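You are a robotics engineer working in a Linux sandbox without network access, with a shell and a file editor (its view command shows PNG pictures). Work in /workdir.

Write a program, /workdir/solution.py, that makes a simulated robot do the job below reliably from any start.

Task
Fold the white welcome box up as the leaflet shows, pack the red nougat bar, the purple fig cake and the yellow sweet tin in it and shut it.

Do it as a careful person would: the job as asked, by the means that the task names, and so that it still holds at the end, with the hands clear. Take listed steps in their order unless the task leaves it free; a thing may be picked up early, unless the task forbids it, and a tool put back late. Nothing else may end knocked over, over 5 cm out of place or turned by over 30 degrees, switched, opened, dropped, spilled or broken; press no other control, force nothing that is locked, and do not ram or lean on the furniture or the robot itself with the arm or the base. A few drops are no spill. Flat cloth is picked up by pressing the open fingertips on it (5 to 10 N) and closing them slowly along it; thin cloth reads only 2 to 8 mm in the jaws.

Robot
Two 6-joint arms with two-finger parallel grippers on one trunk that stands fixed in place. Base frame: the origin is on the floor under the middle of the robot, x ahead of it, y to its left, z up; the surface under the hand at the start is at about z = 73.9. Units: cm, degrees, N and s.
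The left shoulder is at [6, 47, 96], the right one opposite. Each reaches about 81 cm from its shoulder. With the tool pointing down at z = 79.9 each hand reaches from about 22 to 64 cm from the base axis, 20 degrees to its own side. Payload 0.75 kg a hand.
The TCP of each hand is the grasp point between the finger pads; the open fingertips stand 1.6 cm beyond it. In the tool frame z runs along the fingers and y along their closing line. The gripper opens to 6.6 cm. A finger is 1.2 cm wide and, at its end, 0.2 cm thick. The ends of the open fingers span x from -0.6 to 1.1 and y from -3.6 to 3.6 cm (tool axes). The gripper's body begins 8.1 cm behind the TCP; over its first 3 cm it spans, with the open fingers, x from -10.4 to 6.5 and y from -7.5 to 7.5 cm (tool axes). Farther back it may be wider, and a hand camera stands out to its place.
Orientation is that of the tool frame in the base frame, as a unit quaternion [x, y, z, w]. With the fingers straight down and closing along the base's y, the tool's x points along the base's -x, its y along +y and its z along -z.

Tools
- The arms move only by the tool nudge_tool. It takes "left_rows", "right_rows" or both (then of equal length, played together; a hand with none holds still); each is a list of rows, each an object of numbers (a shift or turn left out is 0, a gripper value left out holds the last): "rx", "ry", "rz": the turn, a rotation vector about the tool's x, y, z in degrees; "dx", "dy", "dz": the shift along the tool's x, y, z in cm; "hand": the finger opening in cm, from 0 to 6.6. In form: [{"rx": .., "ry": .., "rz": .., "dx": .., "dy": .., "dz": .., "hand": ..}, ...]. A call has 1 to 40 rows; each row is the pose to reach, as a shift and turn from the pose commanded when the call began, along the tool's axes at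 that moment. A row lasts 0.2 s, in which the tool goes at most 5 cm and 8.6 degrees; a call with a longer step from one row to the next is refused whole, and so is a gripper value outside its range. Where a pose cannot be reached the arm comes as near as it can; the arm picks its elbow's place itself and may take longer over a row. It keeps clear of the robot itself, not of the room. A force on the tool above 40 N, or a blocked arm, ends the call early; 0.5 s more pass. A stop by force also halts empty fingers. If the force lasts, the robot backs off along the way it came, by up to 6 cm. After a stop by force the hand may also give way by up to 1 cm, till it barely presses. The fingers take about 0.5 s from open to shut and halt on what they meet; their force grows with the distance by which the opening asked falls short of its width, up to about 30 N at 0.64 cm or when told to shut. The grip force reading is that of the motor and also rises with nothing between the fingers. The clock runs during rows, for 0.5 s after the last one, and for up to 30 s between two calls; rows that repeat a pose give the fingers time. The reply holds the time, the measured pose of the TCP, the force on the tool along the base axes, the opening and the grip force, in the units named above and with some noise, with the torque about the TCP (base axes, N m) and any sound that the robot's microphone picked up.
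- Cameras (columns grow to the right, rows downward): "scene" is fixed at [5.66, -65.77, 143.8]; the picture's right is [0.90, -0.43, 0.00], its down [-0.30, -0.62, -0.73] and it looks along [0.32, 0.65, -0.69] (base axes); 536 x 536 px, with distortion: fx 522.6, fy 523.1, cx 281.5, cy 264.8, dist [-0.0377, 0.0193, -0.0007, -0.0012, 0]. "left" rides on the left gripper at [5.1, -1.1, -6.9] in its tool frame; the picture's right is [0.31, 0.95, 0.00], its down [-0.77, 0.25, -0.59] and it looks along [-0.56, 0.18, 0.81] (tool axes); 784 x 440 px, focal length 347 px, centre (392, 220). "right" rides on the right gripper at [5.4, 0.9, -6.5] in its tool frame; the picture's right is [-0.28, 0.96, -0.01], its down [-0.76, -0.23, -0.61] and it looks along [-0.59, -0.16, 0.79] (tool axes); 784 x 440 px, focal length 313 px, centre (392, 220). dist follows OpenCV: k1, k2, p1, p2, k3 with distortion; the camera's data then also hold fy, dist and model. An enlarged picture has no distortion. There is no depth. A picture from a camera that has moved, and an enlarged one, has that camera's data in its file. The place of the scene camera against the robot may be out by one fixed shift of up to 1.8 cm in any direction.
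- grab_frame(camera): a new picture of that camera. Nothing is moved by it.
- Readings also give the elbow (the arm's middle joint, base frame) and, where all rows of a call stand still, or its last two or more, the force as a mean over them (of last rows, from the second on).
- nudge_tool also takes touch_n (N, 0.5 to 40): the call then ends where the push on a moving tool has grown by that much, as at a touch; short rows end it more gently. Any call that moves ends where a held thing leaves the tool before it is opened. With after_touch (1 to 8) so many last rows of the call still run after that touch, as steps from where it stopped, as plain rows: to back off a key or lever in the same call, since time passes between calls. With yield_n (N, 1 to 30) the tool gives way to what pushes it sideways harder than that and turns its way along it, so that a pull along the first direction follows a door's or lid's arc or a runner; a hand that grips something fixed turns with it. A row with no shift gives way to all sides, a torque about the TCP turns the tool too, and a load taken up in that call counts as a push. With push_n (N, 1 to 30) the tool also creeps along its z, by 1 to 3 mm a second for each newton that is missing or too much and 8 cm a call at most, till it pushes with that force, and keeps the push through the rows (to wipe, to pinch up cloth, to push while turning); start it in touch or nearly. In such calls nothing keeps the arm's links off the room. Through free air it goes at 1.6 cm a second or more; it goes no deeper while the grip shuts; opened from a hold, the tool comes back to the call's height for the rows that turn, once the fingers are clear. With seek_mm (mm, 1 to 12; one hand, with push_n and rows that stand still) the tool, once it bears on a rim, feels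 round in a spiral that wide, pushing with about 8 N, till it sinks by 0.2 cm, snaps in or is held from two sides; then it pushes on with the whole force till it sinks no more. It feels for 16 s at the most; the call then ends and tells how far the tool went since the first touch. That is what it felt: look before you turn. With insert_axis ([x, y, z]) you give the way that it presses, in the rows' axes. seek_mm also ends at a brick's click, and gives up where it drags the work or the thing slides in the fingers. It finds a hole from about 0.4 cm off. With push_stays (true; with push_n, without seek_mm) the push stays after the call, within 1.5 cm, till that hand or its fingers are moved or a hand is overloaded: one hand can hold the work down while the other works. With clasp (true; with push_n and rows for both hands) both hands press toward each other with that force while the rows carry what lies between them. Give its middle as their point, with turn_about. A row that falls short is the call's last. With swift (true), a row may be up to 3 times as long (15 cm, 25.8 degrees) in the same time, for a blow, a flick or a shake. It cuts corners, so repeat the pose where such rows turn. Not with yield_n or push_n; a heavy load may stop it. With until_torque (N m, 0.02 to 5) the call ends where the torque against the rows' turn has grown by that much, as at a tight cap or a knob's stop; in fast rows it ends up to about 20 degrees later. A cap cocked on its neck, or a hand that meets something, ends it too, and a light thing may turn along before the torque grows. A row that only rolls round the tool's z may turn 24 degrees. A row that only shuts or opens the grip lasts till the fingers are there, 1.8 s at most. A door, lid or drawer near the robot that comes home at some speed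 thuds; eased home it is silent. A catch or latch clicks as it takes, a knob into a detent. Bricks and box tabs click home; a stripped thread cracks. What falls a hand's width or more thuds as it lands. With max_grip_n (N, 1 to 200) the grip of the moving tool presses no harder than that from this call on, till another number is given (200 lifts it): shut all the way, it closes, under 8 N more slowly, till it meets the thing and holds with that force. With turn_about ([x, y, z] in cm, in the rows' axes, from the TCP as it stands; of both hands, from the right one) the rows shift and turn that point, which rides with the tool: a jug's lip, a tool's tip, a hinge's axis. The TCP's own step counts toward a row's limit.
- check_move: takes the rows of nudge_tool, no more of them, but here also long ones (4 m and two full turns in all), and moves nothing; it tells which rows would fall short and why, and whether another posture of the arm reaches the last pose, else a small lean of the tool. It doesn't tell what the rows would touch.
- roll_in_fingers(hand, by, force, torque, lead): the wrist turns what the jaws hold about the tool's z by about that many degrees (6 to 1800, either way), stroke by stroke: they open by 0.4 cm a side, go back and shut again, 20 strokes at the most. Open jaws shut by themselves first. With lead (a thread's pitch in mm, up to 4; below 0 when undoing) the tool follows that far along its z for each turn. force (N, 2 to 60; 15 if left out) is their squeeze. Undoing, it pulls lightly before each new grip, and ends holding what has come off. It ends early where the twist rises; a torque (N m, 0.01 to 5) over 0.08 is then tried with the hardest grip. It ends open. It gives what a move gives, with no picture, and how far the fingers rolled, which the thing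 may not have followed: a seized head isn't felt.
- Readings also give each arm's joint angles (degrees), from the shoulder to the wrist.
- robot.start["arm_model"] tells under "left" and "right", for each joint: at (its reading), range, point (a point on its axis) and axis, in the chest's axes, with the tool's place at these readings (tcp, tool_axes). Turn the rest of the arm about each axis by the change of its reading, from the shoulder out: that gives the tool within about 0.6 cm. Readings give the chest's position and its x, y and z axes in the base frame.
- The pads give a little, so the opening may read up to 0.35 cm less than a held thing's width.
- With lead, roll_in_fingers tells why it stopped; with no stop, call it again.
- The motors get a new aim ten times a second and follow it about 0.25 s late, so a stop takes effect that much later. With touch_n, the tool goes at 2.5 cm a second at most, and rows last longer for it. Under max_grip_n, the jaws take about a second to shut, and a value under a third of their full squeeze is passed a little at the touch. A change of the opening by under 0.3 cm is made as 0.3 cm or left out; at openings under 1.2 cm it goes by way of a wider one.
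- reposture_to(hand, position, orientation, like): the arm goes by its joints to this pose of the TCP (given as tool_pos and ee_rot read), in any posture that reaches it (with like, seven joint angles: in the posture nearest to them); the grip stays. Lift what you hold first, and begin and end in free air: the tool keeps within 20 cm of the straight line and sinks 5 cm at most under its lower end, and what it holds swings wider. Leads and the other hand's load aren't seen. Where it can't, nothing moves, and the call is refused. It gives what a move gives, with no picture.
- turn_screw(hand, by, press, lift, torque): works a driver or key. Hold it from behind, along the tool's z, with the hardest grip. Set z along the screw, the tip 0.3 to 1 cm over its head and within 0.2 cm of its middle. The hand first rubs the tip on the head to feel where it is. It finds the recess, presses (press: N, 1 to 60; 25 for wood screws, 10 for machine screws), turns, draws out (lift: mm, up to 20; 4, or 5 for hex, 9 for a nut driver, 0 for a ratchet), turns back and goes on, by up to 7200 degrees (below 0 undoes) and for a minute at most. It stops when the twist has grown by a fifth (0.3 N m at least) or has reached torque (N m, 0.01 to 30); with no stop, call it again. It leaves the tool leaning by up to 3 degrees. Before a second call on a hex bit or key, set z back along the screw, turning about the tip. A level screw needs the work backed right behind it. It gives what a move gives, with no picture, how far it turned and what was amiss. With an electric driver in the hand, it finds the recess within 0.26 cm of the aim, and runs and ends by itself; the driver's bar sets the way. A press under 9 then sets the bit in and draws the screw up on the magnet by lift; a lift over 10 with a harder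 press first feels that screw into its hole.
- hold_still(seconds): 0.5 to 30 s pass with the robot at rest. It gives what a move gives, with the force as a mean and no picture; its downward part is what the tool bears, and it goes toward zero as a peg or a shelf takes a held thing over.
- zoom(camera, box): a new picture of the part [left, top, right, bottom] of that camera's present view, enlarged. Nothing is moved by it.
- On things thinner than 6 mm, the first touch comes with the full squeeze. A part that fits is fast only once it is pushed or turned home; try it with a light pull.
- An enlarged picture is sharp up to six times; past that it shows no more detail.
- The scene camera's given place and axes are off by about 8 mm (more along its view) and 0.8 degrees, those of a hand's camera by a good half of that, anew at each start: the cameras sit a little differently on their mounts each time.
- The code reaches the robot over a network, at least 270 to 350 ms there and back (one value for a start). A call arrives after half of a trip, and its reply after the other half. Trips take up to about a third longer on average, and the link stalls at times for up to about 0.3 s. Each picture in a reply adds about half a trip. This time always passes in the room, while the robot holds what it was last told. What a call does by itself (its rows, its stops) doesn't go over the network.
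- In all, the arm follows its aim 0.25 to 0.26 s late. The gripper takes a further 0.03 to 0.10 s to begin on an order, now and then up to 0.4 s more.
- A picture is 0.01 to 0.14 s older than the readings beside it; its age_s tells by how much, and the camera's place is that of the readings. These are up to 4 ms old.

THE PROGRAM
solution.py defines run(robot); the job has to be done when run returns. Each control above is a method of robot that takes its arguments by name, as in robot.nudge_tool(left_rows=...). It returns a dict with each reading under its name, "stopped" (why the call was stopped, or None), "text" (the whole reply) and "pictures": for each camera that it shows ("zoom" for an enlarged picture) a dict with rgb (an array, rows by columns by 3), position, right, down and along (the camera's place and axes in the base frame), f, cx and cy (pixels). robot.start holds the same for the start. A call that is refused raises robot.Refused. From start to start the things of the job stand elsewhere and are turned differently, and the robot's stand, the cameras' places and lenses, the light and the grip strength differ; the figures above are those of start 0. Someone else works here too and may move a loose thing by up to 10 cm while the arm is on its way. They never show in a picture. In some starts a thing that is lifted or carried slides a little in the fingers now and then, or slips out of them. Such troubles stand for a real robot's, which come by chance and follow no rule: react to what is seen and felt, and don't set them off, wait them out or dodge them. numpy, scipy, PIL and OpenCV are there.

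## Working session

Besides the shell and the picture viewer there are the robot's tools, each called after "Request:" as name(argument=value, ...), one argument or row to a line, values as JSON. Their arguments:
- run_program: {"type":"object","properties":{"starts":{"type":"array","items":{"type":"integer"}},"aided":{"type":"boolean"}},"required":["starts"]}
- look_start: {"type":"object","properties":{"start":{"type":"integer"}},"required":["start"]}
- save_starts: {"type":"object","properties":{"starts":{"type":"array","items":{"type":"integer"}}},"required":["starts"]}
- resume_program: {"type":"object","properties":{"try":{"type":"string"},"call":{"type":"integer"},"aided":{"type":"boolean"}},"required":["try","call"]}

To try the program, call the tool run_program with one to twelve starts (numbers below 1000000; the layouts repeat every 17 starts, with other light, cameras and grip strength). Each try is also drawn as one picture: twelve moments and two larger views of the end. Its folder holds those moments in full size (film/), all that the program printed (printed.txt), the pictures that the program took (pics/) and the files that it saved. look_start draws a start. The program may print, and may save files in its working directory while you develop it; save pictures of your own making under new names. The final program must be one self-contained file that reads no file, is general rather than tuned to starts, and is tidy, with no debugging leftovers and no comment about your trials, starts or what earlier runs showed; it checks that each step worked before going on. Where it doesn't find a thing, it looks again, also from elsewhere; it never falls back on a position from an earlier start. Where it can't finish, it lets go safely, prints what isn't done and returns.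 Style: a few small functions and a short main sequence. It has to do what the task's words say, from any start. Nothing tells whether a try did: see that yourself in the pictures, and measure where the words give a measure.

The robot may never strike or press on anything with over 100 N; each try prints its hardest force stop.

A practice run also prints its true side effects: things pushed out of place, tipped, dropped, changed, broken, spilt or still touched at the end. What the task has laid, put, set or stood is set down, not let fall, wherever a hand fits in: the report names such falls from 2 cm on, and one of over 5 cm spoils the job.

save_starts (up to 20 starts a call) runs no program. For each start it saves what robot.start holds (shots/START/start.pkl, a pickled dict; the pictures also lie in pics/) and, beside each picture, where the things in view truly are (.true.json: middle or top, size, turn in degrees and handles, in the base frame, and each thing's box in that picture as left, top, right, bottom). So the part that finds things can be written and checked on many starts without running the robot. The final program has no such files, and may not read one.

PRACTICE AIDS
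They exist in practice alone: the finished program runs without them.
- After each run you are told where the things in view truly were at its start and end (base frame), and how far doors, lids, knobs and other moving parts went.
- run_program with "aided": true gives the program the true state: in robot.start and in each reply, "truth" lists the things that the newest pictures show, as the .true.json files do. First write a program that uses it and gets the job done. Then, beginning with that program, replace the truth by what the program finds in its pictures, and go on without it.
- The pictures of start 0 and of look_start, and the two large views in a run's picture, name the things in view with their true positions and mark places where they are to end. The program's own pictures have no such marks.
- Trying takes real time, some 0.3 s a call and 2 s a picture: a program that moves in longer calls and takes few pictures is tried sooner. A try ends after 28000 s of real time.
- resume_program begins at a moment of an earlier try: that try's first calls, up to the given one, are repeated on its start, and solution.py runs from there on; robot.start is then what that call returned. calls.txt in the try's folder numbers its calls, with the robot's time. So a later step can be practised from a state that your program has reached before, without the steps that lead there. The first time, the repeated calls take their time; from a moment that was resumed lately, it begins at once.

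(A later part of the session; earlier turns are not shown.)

```bash
cd /workdir && cp solution.py my/dev_last.py && cp my/final_b.py solution.py && wc -l solution.py && grep -n 'DEV\|log(\|peek\|seen(\| st(' solution.py; diff my/src_b/f_fold.py src/f_fold.py; ls runs | tail -15
```

```text
1546 solution.py
481:        r, g, b = np.moveaxis(np.log(self.rgb + 25), 2, 0)
546:        r, g, b = np.log(cv2.split(cv2.resize(self.rgb + 5, None, None, 0.25, 0.25, cv2.INTER_AREA)))
184,188c184,186
<     arm.grip = arm.width + 0.35
<     eased = key(top, 0, 0).T
<     rig.move(speed=1, rest=10, options={'max_grip_n': 200},
<              right=[shifted(eased @ pose(p=[0, 0, -out]), 0.4 * out * UP) for out in (0, 0.5, 0.9)]
<              + [key(top - 15, OPEN, 0, 1.3), key(0, OPEN, 0, 1.6)])
---
>     arm.grip = arm.width                        # the card stays held down while the panel springs back
>     opening = [key(top, width, press / 2) for width in np.linspace(max(arm.width, 3.8), OPEN, 7)]
>     rig.move(speed=1, rest=3, options={'max_grip_n': 200}, right=opening + [key(20, OPEN, 0), key(20, OPEN, 0, 1.6)])
085_start310
086_start310
087_start310
088_start206
088_start310
088_start320
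088_start321
088_start322
088_start323
088_start324
088_start325
088_start326
088_start329
088_start330
088_start331
```

```bash
cd /workdir && sed -n 1,240p my/src_b/f_fold.py
```

```text
# ---------------------------------------------------------------- handling the box

OWN_SIDE = {'left': 1, 'right': -1}


def withdraw(rig, box, hand, away=20, height=17, aside=0):
    """Take a hand up and back to where its camera overlooks the box."""
    side, (x, y) = OWN_SIDE[hand], box.T[:2, 3]
    if hand == 'right' and box.folds['front'] > 80 and box.folds['lid'] < 80:
        away += 14                              # the lid is next
    T = pose(aim(-UP, [0, side, 0]), [np.clip(x + aside, 29, 36 - 3 * side), side * max(side * y + away, 3), box.level(height)])
    rig.travel(hand, [T], OPEN, box.level(8))


def look(rig, box, hands, *loose, aside=0):
    """Bring the box up to date from the cameras of some hands, if need be from other places."""
    doubtful = []
    for place in ((20, 17, aside), (16, 25, aside), (28, 22, aside), (18, 20, aside - 5)):
        for hand in hands:
            withdraw(rig, box, hand, *place)
        if track(box, [rig.view(hand) for hand in hands], loose, doubtful):
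            return
    raise Failed('the box cannot be made out')


def let_go(rig):
    """Ease the fingers open and draw both hands back."""
    for hand, arm in rig.arms.items():
        T, arm.grip = arm.tip_pose(), arm.width
        keys = [Key(shifted(T @ pose(p=[0, 0, -back]), up * UP), min(arm.width + wider, OPEN), speed=back / 2)
                for back, up, wider in ((0.5, 0.2, 0.35), (0.9, 0.4, 0.35), (1.2, 1.2, 2), (7, 1.2, 2))]
        with suppress(Stopped):
            rig.move(options={'max_grip_n': 200}, **{hand: keys})


def repeat(rig, stroke, check, tries, what):
    """Do a stroke until the check after it passes."""
    for _ in range(tries):
        try:
            stroke()
        except Stopped:
            log('   !! STOPPED', traceback.format_exc().split('in stroke')[-1][:150], repr(sys.exc_info()[1])[:90])  # DEV
            let_go(rig)
        if check():
            return
    raise Failed(what)


def pinning(box, hand, y, lean=0., toward=0.):
    """Pose of a hand with its open fingertips on the box's middle line, leaning toward its shoulder."""
    way = unit([-toward, OWN_SIDE[hand], 0])
    return pose(aim(-UP - lean * way, way), apply(box.T, [0, y, HALF + 0.5 * lean]))


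def pin(rig, hand, T, force=14):
    """Hold the box down at a pose; returns that pose at the height where the fingertips met the card."""
    rig.travel(hand, [shifted(T, UP), T], OPEN, T[2, 3] + 9)
    for forces in ((0, 4, force), [force], [force], [force]):
        rig.move(speed=0.4, **{hand: [Key(T, push=-f * UP) for f in forces]})
        above = rig.arms[hand].lag[2]
        log('~pin', hand, force, round(above, 2), rig.reply[hand + '_contact_force'])  # DEV
        T = shifted(T, above * UP)
        if abs(above) < 0.1:
            break
    return T


def feel_card(rig, box, hand):
    """Press on the card to learn how far the fingertips truly stand out."""
    T = max((pinning(box, hand, y * OWN_SIDE[hand]) for y in (10, 5, 0, -5)), key=clears_trunk)
    rig.arms[hand].tip[2] += (pin(rig, hand, T) - T)[2, 3]
    rig.move(speed=0.5, **{hand: [T, shifted(T, UP)]})


def slide(rig, box, pins, way):
    """Drag the box under the fingertips of one hand or both through some poses."""
    force, keys = 18 - 4.5 * len(pins), {}
    for hand, T in pins.items():
        T = pin(rig, hand, T, force)
        points = [apply(B @ inv(box.T), T[:3, 3]) for B in [box.T] + way]
        keys[hand] = [Key(pose(T[:3, :3], p), push=force * (0.32 * unit(b - a) - UP))
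                      for a, b in zip(points, points[1:]) for p in (a, b)]
    rig.move(speed=1, **keys)
    arms = [rig.arms[hand] for hand in pins]
    for _ in range(2):
        if max(norm(arm.lag[:2]) for arm in arms) > 0.6:
            log('~lag', [arm.lag for arm in arms])  # DEV
            rig.move(**{arm.name: Key(arm.target, push=arm.push - arm.lag * [2, 3, 0]) for arm in arms})
    rig.move(**{hand: [shifted(rig.arms[hand].tip_pose(), z * UP) for z in (0, 1)] for hand in pins})
    log('~drag', list(pins), way[-1][:2, 3])  # DEV
    box.T = way[-1]
    look(rig, box, list(pins))


def place(rig, box, x, y):
    """Slide the box to a place; as long as its front lies flat, a second hand also turns it square."""
    goal = pose(p=[x, y, box.level(0)])
    for slack in (1, 1, 1, 1.2, 1.4, 1.6, 2):
        off, askew = (goal - box.T)[:3, 3], norm(rotvec(box.T)) > 4 * slack and box.folds['front'] < 10
        if abs(off[0]) < slack and abs(off[1]) < 2 * slack and not askew:
            return
        helpers = [pinning(box, 'left', 16, lean, 0.4) for lean in (0.35, 0.6)]
        helpers = [T for T in helpers if askew and rig.arms['left'].reaches(T, shifted(T, 9 * UP))]
        pins = [T for T in (pinning(box, 'right', at, 0.02 * (16 + at)) for at in (-16, -12, -8, -5)) if clears_trunk(T)]
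        if helpers and pins:
            slide(rig, box, {'right': pins[0], 'left': helpers[0]},
                  [blend(box.T, shifted(goal, [0, 3, 0]), t / 4) for t in range(1, 5)] + [goal])
        else:
            slide(rig, box, {'right': pinning(box, 'right', -4)}, [shifted(box.T, off * (0.4 if askew else 1))])
    raise Failed('the box cannot be slid into place')


def take_side(rig, box, hand, along, lean, z):
    """Grip the near side from above, which also sets it upright."""
    side = OWN_SIDE[hand]
    T = box.T @ pose(aim([0, -lean * side, -1], [0, -side, 0]), [-8.15, along, z])
    rig.travel(hand, [shifted(T, -0.7 * box.T[:3, 0])], 4, box.level(9))
    rig.move(speed=0.3, rest=3, **{hand: Key(T, 0)})
    return T


def leave_side(rig, box, hand, back=6):
    eased = shifted(rig.arms[hand].tip_pose(), 0.2 * UP)
    T = shifted(eased, -0.7 * box.T[:3, 0])
    rig.move(**{hand: [eased, eased, Key(T, 4, speed=0.4), T @ pose(p=[0, 0, -back])]})


def take_front(rig, box, x, y):
    """Grip the front wall with the left hand and slide the box to a place; returns the hand's key for a tipped box."""
    grip, goal = pose(aim([0.25, 0, -1], [-1, 0, 0]), [0, -0.5, 1.9]), pose(p=[x, y, box.level(0)])

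    def held(T, tip=0):
        return Key(T @ pose(rot(x=-tip), [0, 8.8, -HALF]) @ grip, 0, -4 * UP)

    rig.travel('left', [held(box.T).T, held(goal).T, held(goal, 15).T], 4, box.level(9))
    rig.move(speed=1, left=[Key(held(box.T).T, 0)] * 5 + [held(goal)])
    box.T = shifted(goal, rig.arms['left'].lag * [1, 1, 0])
    rig.move(left=held(box.T))
    return partial(held, box.T)


def leave_front(rig):
    T = rig.arms['left'].tip_pose()
    rig.move(left=[Key(T, 3)] * 3 + [shifted(T, 6 * UP)])


# ---------------------------------------------------------------- folding

def pinch(C, R, tilt, back, width, grip, force, z=HALF, pull=0.):
    """Key frame of a hand with one fingertip behind a crease and the other toward the panel's edge."""
    turned = rot(y=-tilt) @ R
    finger = [-back, 0, z + 0.5 * abs(R[2, 0]) + 0.15 * sin(tilt)]
    return Key(C @ pose(turned, finger + np.sign(turned[0, 1]) * turned[:, 1] * width / 2), grip, -force * (UP + pull * C[:3, 0]))


def prise(rig, box, name, along, length, facing, press=16, lean=0., pull=0., held=None):
    """Bend a low panel up: one finger presses behind the crease, the other takes the edge, and the hand rolls.

    If the left hand holds the box, it first tips it, so that the edge comes to lie well up the finger."""
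    arm, C, R = rig.arms['right'], box.crease(name, along), aim([0, lean, -1], [0, facing, 0])
    reach, top = length * cos(22 if held else box.folds[name]), 52
    back = min(OPEN - reach - 0.5, 0.9)
    least = (reach - 0.15) * (box.folds[name] > 11)     # keeps the fingertip out of the crease

    def key(tilt, grip, force, z=HALF):
        return pinch(C, R, tilt, back + 0.8 * bool(held), grip or back + reach - 0.3 * (tilt / 50) ** 2, grip or least, force, z, pull)

    if held:
        ready = pinch(C, R, -20, 5.7 - length, OPEN, OPEN, 0, 2.6)
        rig.travel('right', [ready.T] + [key(tilt, 0, 0).T for tilt in (0, top / 2, top)], OPEN, box.level(8))
        rig.move(speed=1, left=held(11))
        rig.move(speed=0.4, rest=2, right=key(-20, length + 0.8, 0, 2.1))
        rig.move(speed=0.3, right=[key(-1.5, back + reach, force) for force in (2, 5, press)],
                 left=[held(tip) for tip in (7, 3, 0)])
    else:
        wide = min(back + reach + 0.7, OPEN)
        rig.travel('right', [key(tilt, wide, 0, 1).T for tilt in (0, top / 2, top)], wide, box.level(8))
        rig.move(speed=0.3, right=[key(-1.5, wide, force) for force in (0, 5, press)])
    miss = (inv(C) @ (arm.tip_pose() - arm.target))[:3, 3]; peek(rig, 'right')  # DEV
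    with suppress(Stopped):                     # the end of the roll is as hard as the arm allows
        rig.move(rest=0, options={'max_grip_n': press / 2},
                 right=[key(tilt, 0, press) for tilt in [-1.5] * 7 + [*np.linspace(0, top, 9)[1:]]])
    log('prise', name, miss, 'w', arm.width, rig.reply['right_grip_force'], peek(rig, 'right', name))  # DEV
    arm.grip = arm.width + 0.35
    eased = key(top, 0, 0).T
    rig.move(speed=1, rest=10, options={'max_grip_n': 200},
             right=[shifted(eased @ pose(p=[0, 0, -out]), 0.4 * out * UP) for out in (0, 0.5, 0.9)]
             + [key(top - 15, OPEN, 0, 1.3), key(0, OPEN, 0, 1.6)])


def overfold(rig, box, name, along, length, facing, top, roll=45):
    """Fold a raised panel far past upright: one fingertip holds the card down behind it while the hand rolls and shuts."""
    C, R, low = box.crease(name, along), aim(-UP, [0, facing, 0]), box.folds[name]
    back = min(OPEN - length * cos(low) - 0.6, 4.1 if roll > 40 else 5.7)

    def key(a, force, z=HALF):
        if a < 90 + roll:
            tilt = np.interp(a, [low, max(low + 15, 85), 90 + roll], [0, min(7 * back, 0.7 * roll), roll])
            width = length * sin(90 + tilt - a) + back * cos(tilt)
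        else:
            x, y = back + back * sin(roll) * cos(a), back * sin(roll) * sin(a)
            tilt, width = atan2(y, x), np.hypot(x, y)
        return pinch(C, R, tilt, back, min(width, OPEN), min(width, OPEN) - sin(a) * force / 100, force, z)

    rig.travel('right', [key(a, 0, 1).T for a in (0, 100, 135)], OPEN, box.level(8))
    rig.move(speed=0.3, right=[key(0, force) for force in (0, 5, 15)])
    rig.move(speed=0.5, rest=3, right=[key(a, 10 + a / 15) for a in np.linspace(low, top, 12)])
    log('over', name, top, peek(rig, 'right', name), rig.arms['right'].width, rig.reply['right_contact_force'])  # DEV
    rig.move(speed=0.5, right=[key(a, a / 15) for a in np.linspace(top, top / 2, 9)] + [key(0, 0, 1)])


def fold_side(rig, box, sign):
    """Prise a side up, first by its back ear, and overfold it until it stands."""
    side, ear = (name + ('+' if sign > 0 else '-') for name in ('side', 'back ear'))

    def stroke():
        if box.folds[side] > 30:
            place(rig, box, 35.6 - 1.4 * sign, -15.5)
            overfold(rig, box, side, 4.5, 5.15, -sign, 135 if box.folds[side] < 55 else 150)
            return
        place(rig, box, 35.5 - 2 * sign, -14)
        if box.folds[side] > 11:
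            prise(rig, box, side, -6, 5.15, -sign)
        elif box.folds[ear] > 14:
            prise(rig, box, side, -10.6, 5, -sign, pull=0.1 + 0.1 * sign)
        else:
            prise(rig, box, ear, sign * 10.9, 5.66, sign, 14, 0.25 * sign)

    def stands():
        look(rig, box, ['right'], angles(side, 0, min(box.folds[side] + 48, 95)), angles(ear, -3, 48), aside=6 * sign - 1)
        return box.folds[side] > 73

    repeat(rig, stroke, stands, 14, 'a side does not stand up')


def fold_sides(rig, box):
    for sign in (1, -1):
        fold_side(rig, box, sign)
```

```bash
cd /workdir && for s in 322 324; do echo == $s; cut -c1-190 runs/088_start$s/log.txt | tail -32; cat runs/088_start$s/printed.txt | tail -3; done; echo == 323; grep -n -B3 -A4 'STOP' runs/088_start323/log.txt | cut -c1-190 | head -30
```

```text
== 322
   !! 203 stopped in row 16 (right hand): the force on the tool passed its limit at 40 N (the readings are from after the stop); the commanded pose is now the measured one
prise back ear- [-0.05 -0.02 -0.01] w 5.66 6.7 
  see #209 0.97 [ 37.2  -13.55] 3.0 err [ 0.8 -0.4] side-=0 backE-=24
prise side- [-0.06  0.08  0.07] w 5.03 5.7 
  see #215 0.15 [ 36.33 -10.72] -3.9 err [-5.3 11.6] side-=36/17 backE-=3/19
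  see #215 0.16 [30.82  0.39] -0.2 err [-10.8  22.7] side-=47/17 backE-=46/19
  see #217 0.12 [ 34.1 -17.6] 10.9 err [-7.2  0.9] side-=-15/17 backE-=34/19
  see #217 0.15 [ 23.01 -10.83] 33.0 err [-18.3   7.7] side-=21/17 backE-=48/19
  see #219 0.11 [ 37.59 -10.5 ] 3.0 err [-4.  19.8] side-=-1/17 backE-=45/19
  see #219 0.11 [39.08  2.9 ] 7.4 err [-2.5 33.2] side-=50/17 backE-=-18/19
  see #221 0.17 [35.37 -9.72] -0.5 err [-4.8 10.9] side-=41/17 backE-=-0/19
  see #221 0.07 [29.2   1.88] 14.7 err [-11.   22.5] side-=43/17 backE-=36/19
^^^^^^^^^
  File "solution.py", line 1667, in stages
    STEPS[i-1][1](rig,box); checkpoint(i,(rig,box))
    ~~~~~~~~~~~~~^^^^^^^^^
  File "solution.py", line 1023, in fold_sides
    fold_side(rig, box, sign)
    ~~~~~~~~~^^^^^^^^^^^^^^^^
  File "solution.py", line 1018, in fold_side
    repeat(rig, stroke, stands, 14, 'a side does not stand up')
    ~~~~~~^^^^^^^^^^^^^^^^^^^^^^^^^^^^^^^^^^^^^^^^^^^^^^^^^^^^^
  File "solution.py", line 831, in repeat
    if check():
       ~~~~~^^
  File "solution.py", line 1015, in stands
    look(rig, box, ['right'], angles(side, 0, min(box.folds[side] + 48, 95)), angles(ear, -3, 48), aside=6 * sign - 1)
    ~~~~^^^^^^^^^^^^^^^^^^^^^^^^^^^^^^^^^^^^^^^^^^^^^^^^^^^^^^^^^^^^^^^^^^^^^^^^^^^^^^^^^^^^^^^^^^^^^^^^^^^^^^^^^^^^^^
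  File "solution.py", line 810, in look
    raise Failed('the box cannot be made out')
<run_path>.Failed: the box cannot be made out

== 324
    prise(rig, box, side, -6, 5.15, -sign)
    ~~~~~^^^^^^^^^^^^^^^^^^^^^^^^^^^^^^^^^
  File "solution.py", line 973, in prise
    rig.move(speed=1,  Stopped('stopped in row 1 (right hand): the force on the tool passed its limit at 40 N (th
  see #256 0.07 [36.04 -8.67] -2.7 err [-1.  18.5] side-=75/50 backE-=30/24
  see #256 0.07 [32.33 -8.99] 6.1 err [-4.7 18.2] side-=9/50 backE-=48/24
  see #258 0.05 [ 35.85 -10.2 ] -2.5 err [-1.1 13.2] side-=75/50 backE-=42/24
  see #258 0.04 [35.59 -7.72] -3.4 err [-1.4 15.7] side-=75/50 backE-=39/24
  see #260 0.06 [36.71 -9.37] 0.6 err [-0.2 25.6] side-=75/50 backE-=18/24
  see #260 0.08 [36.97 -6.4 ] -0.1 err [ 0.1 28.6] side-=75/50 backE-=21/24
  see #262 0.08 [34.79 -9.19] 0.9 err [-0.1 16.1] side-=75/50 backE-=30/24
  see #262 0.09 [34.71 -3.98] 0.8 err [-0.2 21.3] side-=75/50 backE-=24
^^^^^^^^^
  File "solution.py", line 1667, in stages
    STEPS[i-1][1](rig,box); checkpoint(i,(rig,box))
    ~~~~~~~~~~~~~^^^^^^^^^
  File "solution.py", line 1023, in fold_sides
    fold_side(rig, box, sign)
    ~~~~~~~~~^^^^^^^^^^^^^^^^
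  File "solution.py", line 1018, in fold_side
    repeat(rig, stroke, stands, 14, 'a side does not stand up')
    ~~~~~~^^^^^^^^^^^^^^^^^^^^^^^^^^^^^^^^^^^^^^^^^^^^^^^^^^^^^
  File "solution.py", line 831, in repeat
    if check():
       ~~~~~^^
  File "solution.py", line 1015, in stands
    look(rig, box, ['right'], angles(side, 0, min(box.folds[side] + 48, 95)), angles(ear, -3, 48), aside=6 * sign - 1)
    ~~~~^^^^^^^^^^^^^^^^^^^^^^^^^^^^^^^^^^^^^^^^^^^^^^^^^^^^^^^^^^^^^^^^^^^^^^^^^^^^^^^^^^^^^^^^^^^^^^^^^^^^^^^^^^^^^^
  File "solution.py", line 810, in look
    raise Failed('the box cannot be made out')
<run_path>.Failed: the box cannot be made out

== 323
```

```bash
cd /workdir && cat src/b_arm.py
```

```text
# ---------------------------------------------------------------- arms

UPPER_ARM, FOREARM, WRIST_TO_TCP = np.array([5.955, 0, 30]), 30., 19.974
LINK_TO_TOOL = np.array([[0, 0, 1.], [0, 1, 0], [-1, 0, 0]])
TIP = np.array([0.25, 0, 1.6])                  # middle of the fingertips in the tool frame
OPEN = 6.6
COMPLIANCE = np.array([1.0, 0.2, 0.22, 0.7, 1.3, 4.])       # degrees per N m, joint by joint
HAND_CORNERS = [(x, side * y, z) for x, y, z in ((-2.4, 7.5, -9), (1.4, 7.5, -9), (-2.4, 7.5, -11.3), (1.4, 7.5, -11.3),
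                                                 (-11, 3.2, -11), (6.5, 2.3, -7.5), (6.5, 2.3, -11.5)) for side in (-1, 1)]


def clears_trunk(T):
    """Whether a low hand keeps off the robot's own stand."""
    return apply(T, HAND_CORNERS)[:, 0].min() > 18.3


def chain(q):
    """Joint axes, points on them and the tool pose, all relative to the shoulder."""
    upper = rot(z=q[0]) @ rot(y=q[1])
    fore = upper @ rot(y=q[2] - 90) @ rot(x=q[3])
    hand = fore @ rot(y=q[4]) @ rot(x=q[5])
    elbow = upper @ UPPER_ARM
    wrist = elbow + FOREARM * fore[:, 0]
    axes = np.array([UP, upper[:, 1], upper[:, 1], fore[:, 0], fore[:, 1], hand[:, 0]])
    points = np.array([0 * UP, 0 * UP, elbow, wrist, wrist, wrist])
    return axes, points, pose(hand @ LINK_TO_TOOL, wrist + WRIST_TO_TCP * hand[:, 0])


def other_wrist(q):
    """The joint angles that give the same pose with the wrist bent the other way."""
    return np.r_[q[:3], wrap(q[3] + 180), -q[4], wrap(q[5] + 180)]


def solve_joints(T, near=np.zeros(6)):
    """Elbow-up joint angles for a tool pose relative to the shoulder."""
    w = T[:3, 3] - WRIST_TO_TCP * T[:3, 2]
    a, b, d = norm(UPPER_ARM), FOREARM, norm(w)
    crank = atan2(UPPER_ARM[0], UPPER_ARM[2])
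    waist = atan2(w[1], w[0])
    shoulder = acos(w[2] / d) - acos((a * a + d * d - b * b) / (2 * a * d)) - crank
    elbow = 180 - acos((a * a + b * b - d * d) / (2 * a * b)) + crank
    M = (rot(z=waist) @ rot(y=shoulder + elbow - 90)).T @ T[:3, :3] @ LINK_TO_TOOL.T
    q = np.array([waist, shoulder, elbow, atan2(M[1, 0], -M[2, 0]), acos(M[0, 0]), atan2(M[0, 1], M[0, 2])])
    return q if abs(wrap(q[3] - near[3])) <= 90 else other_wrist(q)


def servo_offsets(q, push):
    """What to add to an aim against weight and a wanted push, and the joints' dead bands."""
    axes, points, tool = chain(q)
    elbow, wrist = points[2], points[3]

    def torque(at, force, joints):
        return np.sum(np.cross(at - points, force) * axes, 1) * (np.arange(6) < joints) / 100

    weight = (torque(0.68 * elbow, -7.75 * UP, 2) + torque(0.38 * elbow + 0.62 * wrist, -7.15 * UP, 3)
              + torque(wrist + tool[:3, :3] @ [-1, 0, 8.5], -8.35 * UP, 6))
    load = torque(apply(tool, TIP), push, 6)
    sag = weight * [0, 0.139, 0.135, 0.5, 0.4, 0]
    band = np.array([0.03, 0.105 * abs(weight[1] - load[1]), 0.36, 0.15, 0.15, 0.05])
    return COMPLIANCE * load - sag, band


class Key:
    """A key frame of a hand: fingertip pose, opening, force to press with, cm per row and, if set, the joints."""

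    def __init__(self, T, grip=None, push=(0, 0, 0), speed=None, q=None):
        self.T, self.grip, self.push, self.speed, self.q = T, grip, np.asarray(push, float), speed, q


class Arm:
    """One arm: its readings, its calibration and the pose last commanded."""

    def __init__(self, name, start):
        model = start['arm_model'][name]
        self.name = name
        self.shoulder = np.round(np.add(start['chest position'], model['point'][1]), 1)
        self.limits = np.delete(model['range'], 2, 0)
        self.errors = np.zeros(15)              # joint zeros, shoulder shift, tool turn and shift
        self.tip = TIP.copy()
        self.read(start)
        self.mount = inv(self.tool) @ camera_pose(start['pictures'][name])
        self.command, self.anchored, self.direction = self.tool, False, np.zeros(6)
        self.goal, self.grip, self.push = self.q, self.width, np.zeros(3)

    def read(self, reply):
        self.tool = pose(Rotation.from_quat(reply[self.name + '_ee_rot']).as_matrix(),
                         reply[self.name + '_tool_pos'])
        roll = reply[self.name + '_joint angles'][4] * (-1 if self.name == 'left' else 1)      # the left reads mirrored
        self.q = solve_joints(shifted(self.tool, -self.shoulder), [0, 0, 0, roll])
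        self.width = reply[self.name + '_grip_width']

    def true_tool(self, q, errors=None):
        e = self.errors if errors is None else errors
        return shifted(chain(q + e[:6])[2] @ twist(e[9:]), self.shoulder + e[6:9])

    def tip_pose(self, q=None):
        return self.true_tool(self.q if q is None else q) @ pose(p=self.tip)

    def camera(self):
        return self.true_tool(self.q) @ self.mount

    @property
    def target(self):
        return self.tip_pose(self.goal)

    @property
    def lag(self):
        return (self.tip_pose() - self.target)[:3, 3]

    def joints_for(self, T, near=np.zeros(6)):
        e = self.errors
        tool = shifted(T @ pose(p=-self.tip) @ inv(twist(e[9:])), -self.shoulder - e[6:9])
        return solve_joints(tool, near) - e[:6]

    def room(self, q):
        """How far the joints are from their limits and the arm from being stretched out."""
        return min((q - self.limits[:, 0]).min(), (self.limits[:, 1] - q).min(), q[2] - 14)

    def posture_for(self, poses):
        """The joint angles at the first pose from which the arm follows the others best, and the room left."""
        def room(q):
            least = 12 if q[4] > 0 else 7        # a wrist bent downward is preferred
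            for T in poses:
                q = self.joints_for(T, q)
                least = min(least, self.room(q) + np.sign(q[4]) / 10)
            return least

        q = self.joints_for(poses[0])
        return max(((k, room(k)) for k in (q, other_wrist(q))), key=lambda option: option[1])

    def reaches(self, *poses):
        return self.posture_for(poses)[1] > 4

    def way(self, state, key, n):
        """n rows of (joints, push, opening) from such a state to a key frame."""
        (q, push, grip), start, rows = state, self.tip_pose(state[0]), []
        for t in np.arange(1, n + 1) / n:
            T = blend(start, key.T, t)
            if key.q is None:
                q = self.joints_for(T, q)
            else:
                q = self.slide_to(state[0] + t * (key.q - state[0]), T[:3, 3])
            rows.append((q, push + t * (key.push - push), grip if key.grip is None else grip + t * (key.grip - grip)))
        return rows

    def slide_to(self, q, point):
        """Bring the fingertips to a point with the wrist held stiff."""
        for _ in range(4):
            axes, points, tool = chain(q)
            J = np.radians(np.cross(axes[:3], tool[:3, 3] - points[:3])).T
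            q = q + np.r_[np.linalg.solve(J.T @ J + 1e-3 * np.eye(3), J.T @ (point - self.tip_pose(q)[:3, 3])), 0, 0, 0]
        return q

    def rows_needed(self, state, key, speed):
        probe = [state[0]] + [q for q, _, _ in self.way(state, key, 4)]
        steps = [(inv(self.tip_pose(a)) @ self.tip_pose(b), abs(b - a).max()) for a, b in zip(probe, probe[1:])]
        return int(0.99 + 4 * max(max(norm(D[:3, 3]) / speed, norm(rotvec(D)) / min(7, 2 + 3 * speed), turn / 12, 0.1)
                                  for D, turn in steps))

    def aim_at(self, q, push):
        """The pose to command so that the soft joints come to rest at q."""
        self.direction = np.clip(self.direction + (q - self.goal) / 0.1, -1, 1)
        self.goal, self.push = q, push
        offset, band = servo_offsets(q, push)
        return shifted(chain(q + offset + band * self.direction)[2], self.shoulder)


class Rig:
    """Both arms and the cameras."""

    def __init__(self, robot):
        self.robot, self.clicks, self.carrying = robot, 0, False
        self.arms = {h: Arm(h, robot.start) for h in HANDS}
        self.anchor({arm: arm.tool for arm in self.arms.values()})

    def read(self, reply):
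        """Take a reply in.  After a stop, or a pose out of reach, an arm is only known to aim near where it is."""
        self.reply = reply  # DEV
        self.clicks += ''.join(re.findall('heard.*', reply['text'])).count('click')
        for arm in self.arms.values():
            arm.read(reply)
            if reply['stopped'] or any(key.startswith(arm.name + ' hand out of reach') for key in reply):
                if not reply['stopped']: log('   !! out of reach', SPY.n, arm.name, [v for k, v in reply.items() if 'out of reach' in k])  # DEV
                arm.command, arm.anchored = arm.tool, False

    def anchor(self, aims):
        """Command poses outright where needed, so that later shifts count from known ones."""
        for arm, T in 3 * list(aims.items()):
            if not arm.anchored:
                with suppress(self.robot.Refused):
                    reply = self.robot.reposture_to(hand=arm.name, position=T[:3, 3].tolist(),
                                                    orientation=Rotation.from_matrix(T[:3, :3]).as_quat().tolist())
                    arm.command, arm.anchored = T, True
                    self.read(reply)

    def view(self, hand):
        arm, picture = self.arms[hand], self.robot.grab_frame(camera=hand)['pictures'][hand]
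        arm.q = solve_joints(shifted(camera_pose(picture) @ inv(arm.mount), -arm.shoulder), arm.q)
        keep(hand, picture, arm.camera())  # DEV
        return View(picture, arm.camera())

    def move(self, speed=2., rest=1, options={}, **keys):
        """Take the fingertips through key frames in straight lines, the hands in step."""
        keys = {h: [k if isinstance(k, Key) else Key(k) for k in (ks if isinstance(ks, list) else [ks])]
                for h, ks in keys.items()}
        plan = {h: [(self.arms[h].goal, self.arms[h].push, self.arms[h].grip)] for h in keys}
        for i in range(max(map(len, keys.values()))):
            now = {h: ks[min(i, len(ks) - 1)] for h, ks in keys.items()}
            n = max(self.arms[h].rows_needed(plan[h][-1], key, key.speed or speed) for h, key in now.items())
            for h, key in now.items():
                plan[h] += self.arms[h].way(plan[h][-1], key, n)
        for h in keys:
            if min(self.arms[h].room(q) for q, _, _ in plan[h][1:]) < 1.5:
                raise Stopped(f'the {h} arm cannot reach a pose')
        self.send({h: [(self.arms[h].aim_at(q, push), grip) for q, push, grip in rows[1:] + rows[-1:] * rest]
                   for h, rows in plan.items()}, options)

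    def travel(self, hand, poses, grip, height):
        """Go up to a height, across and down to the first of some poses, in a posture that suits them all."""
        arm = self.arms[hand]
        start, end = (shifted(T, max(height - T[2, 3], 0) * UP) for T in (arm.target, poses[0]))
        q = arm.posture_for([end, blend(end, poses[0], 0.5), *poses])[0]
        self.move(**{hand: [start, Key(end, grip, speed=4, q=q), poses[0]]})
        servo(arm)  # DEV
        if norm(arm.lag) > 0.7:
            arm.anchored = False
            self.anchor({arm: arm.command for arm in self.arms.values()})

    def send(self, rows, options={}):
        """Play rows of (commanded pose, opening)."""
        hands, played, last = list(rows), [], [self.arms[h].command for h in rows]
        for row in zip(*rows.values()):
            steps = [inv(A) @ B for A, (B, _) in zip(last, row)]
            n = 1 + int(max(max(norm(D[:3, 3]) / 4.9, norm(rotvec(D)) / 7.8) for D in steps))
            played += [[(blend(A, B, (i + 1) / n), grip) for A, (B, grip) in zip(last, row)] for i in range(n)]
            last = [T for T, _ in row]
        while played:
            played = played[self.play(hands, played[:40], options):]

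    def play(self, hands, rows, options):
        """One call with as many of the rows as fit into it; returns how many of them are done."""
        arms, call = [self.arms[h] for h in hands], {h + '_rows': [] for h in hands}
        for row in rows:
            steps = [inv(arm.command) @ T for arm, (T, _) in zip(arms, row)]
            if max(norm(rotvec(D)) for D in steps) > 80:
                break
            for h, D, (_, grip) in zip(hands, steps, row):
                values = map(float, [*D[:3, 3], *rotvec(D), np.clip(grip, 0, OPEN)])
                call[h + '_rows'].append(dict(zip(('dx', 'dy', 'dz', 'rx', 'ry', 'rz', 'hand'), values)))
        reply = self.robot.nudge_tool(**call, **options)
        reason, done = reply['stopped'], len(call[hands[0] + '_rows'])
        if reason and (self.carrying or 'left the tool' not in reason):
            self.read(reply)
            self.anchor({arm: arm.aim_at(arm.q, np.zeros(3)) for arm in self.arms.values()})
            raise Stopped(reason)
        done = int((re.findall(r'row (\d+)', reason or '') + [done])[0])
        for arm, (T, grip) in zip(arms, rows[done - 1]):
            arm.command, arm.grip = T, grip
        aims = {arm: arm.command for arm in self.arms.values()}
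        self.read(reply)
        self.anchor({arm: T if reason or arm.anchored else arm.aim_at(arm.q, np.zeros(3)) for arm, T in aims.items()})
        return done
```

```bash
cd /workdir && for s in 322 324 323; do echo == $s; grep -n '!!\|prise\|over ' runs/088_start$s/log.txt | cut -c1-150 | head -20; done; ls runs/088_start322; ls runs/088_start322/film; sed -n 198,216p runs/088_start322/calls.txt | cut -c1-220; sed -n 198,216p runs/088_start322/forces.txt | cut -c1-200
```

```text
== 322
84:prise back ear+ [-0.09 -0.14 -0.03] w 5.51 6.3 
86:prise side+ [-0.29  0.06 -0.1 ] w 4.51 7.1 
91:prise side+ [-0.11  0.07 -0.09] w 4.62 0.0 
96:over side+ 135  1.15 [6.4, 2.3, 18.2]
101:over side+ 150  1.74 [1.9, -4.1, 15.8]
106:   !! 203 stopped in row 16 (right hand): the force on the tool passed its limit at 40 N (the readings are from after the stop); the commanded pos
107:prise back ear- [-0.05 -0.02 -0.01] w 5.66 6.7 
109:prise side- [-0.06  0.08  0.07] w 5.03 5.7 
== 324
98:prise back ear+ [-0.04 -0.01 -0.02] w 5.71 6.3 
100:prise side+ [-0.29 -0.06 -0.05] w 4.84 6.2 
107:   !! 195 stopped in row 22 (right hand): the force on the tool passed its limit at 40 N (the readings are from after the stop); the commanded pos
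108:prise side+ [-0.16  0.05 -0.09] w 4.55 1.5 
113:over side+ 135  1.04 [8.1, 2.9, 17.0]
118:   !! 221 stopped in row 21 (right hand): the held thing left the tool; the commanded pose is now the measured one
119:over side+ 150  1.82 [2.6, 0.6, 15.7]
124:prise back ear- [-0.01 -0.02 -0.06] w 5.62 4.2 
126:prise side- [-0.02  0.05  0.02] w 5.09 6.8 
128:prise side- [0.01 0.07 0.  ] w 4.25 0.1 
129:   !! 250 stopped in row 1 (right hand): the force on the tool passed its limit at 40 N (the readings are from after the stop); the commanded pose
130:   !! STOPPED 
131:    prise(rig, box, side, -6, 5.15, -sign)
133:  File "solution.py", line 973, in prise
== 323
113:prise back ear+ [ 0.02 -0.25 -0.12] w 5.69 6.2 
115:prise side+ [-0.4   0.07 -0.09] w 5.02 5.2 
117:   !! 190 stopped in row 21 (right hand): the force on the tool passed its limit at 40 N (the readings are from after the stop); the commanded pos
118:prise side+ [-0.2   0.15 -0.07] w 4.54 1.1 
123:   !! 204 stopped in row 20 (right hand): the held thing left the tool; the commanded pose is now the measured one
124:over side+ 135  1.06 [4.2, 2.6, 17.4]
129:   !! 219 stopped in row 22 (right hand): the held thing left the tool; the commanded pose is now the measured one
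130:over side+ 150  2.11 [4.8, 2.1, 16.0]
139:prise back ear- [ 0.04 -0.08  0.03] w 5.65 4.5 
141:prise side- [-0.03 -0.04  0.02] w 5.08 5.7 
143:prise side- [-0.11  0.03  0.01] w 4.25 0.1 
148:over side- 135  1.4 [-4.3, -5.3, 21.9]
150:   !! 275 stopped in row 21 (right hand): the held thing left the tool; the commanded pose is now the measured one
151:over side- 150  2.09 [-6.7, -3.7, 22.2]
183:   !! 378 stopped in row 12 (left hand): the held thing left the tool; the commanded pose is now the measured one
186:   !! 384 heard: click, click
194:prise wing+ [-0.05 -0.39 -0.06] w 4.0 6.1 
196:over wing+ 140  1.17 [9.4, 0.6, 22.9]
199:over wing+ 140  2.36 [3.9, -1.0, 29.6]
202:prise flap [ 0.5   0.17 -0.03] w 4.09 5.8 
calls.txt
ck_0.pkl
film
film.png
forces.txt
log.txt
pics
printed.txt
servo.txt
solution.py
tracks.pkl
views.txt
00_0s.png
01_24s.png
02_52s.png
03_78s.png
04_108s.png
05_135s.png
06_174s.png
07_220s.png
08_279s.png
09_351s.png
10_438s.png
11_543s.png
198 481.0 s nudge_tool
199 481.3 s grab_frame
200 485.9 s nudge_tool
201 488.1 s nudge_tool
202 490.4 s nudge_tool
203 494.6 s nudge_tool
204 496.2 s reposture_to
205 497.2 s reposture_to
206 502.1 s nudge_tool
207 506.0 s nudge_tool
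208 507.6 s nudge_tool
209 507.9 s grab_frame
210 512.1 s nudge_tool
211 514.3 s nudge_tool
212 518.4 s nudge_tool
213 523.1 s nudge_tool
214 525.7 s nudge_tool
215 526.1 s grab_frame
216 531.4 s nudge_tool
```

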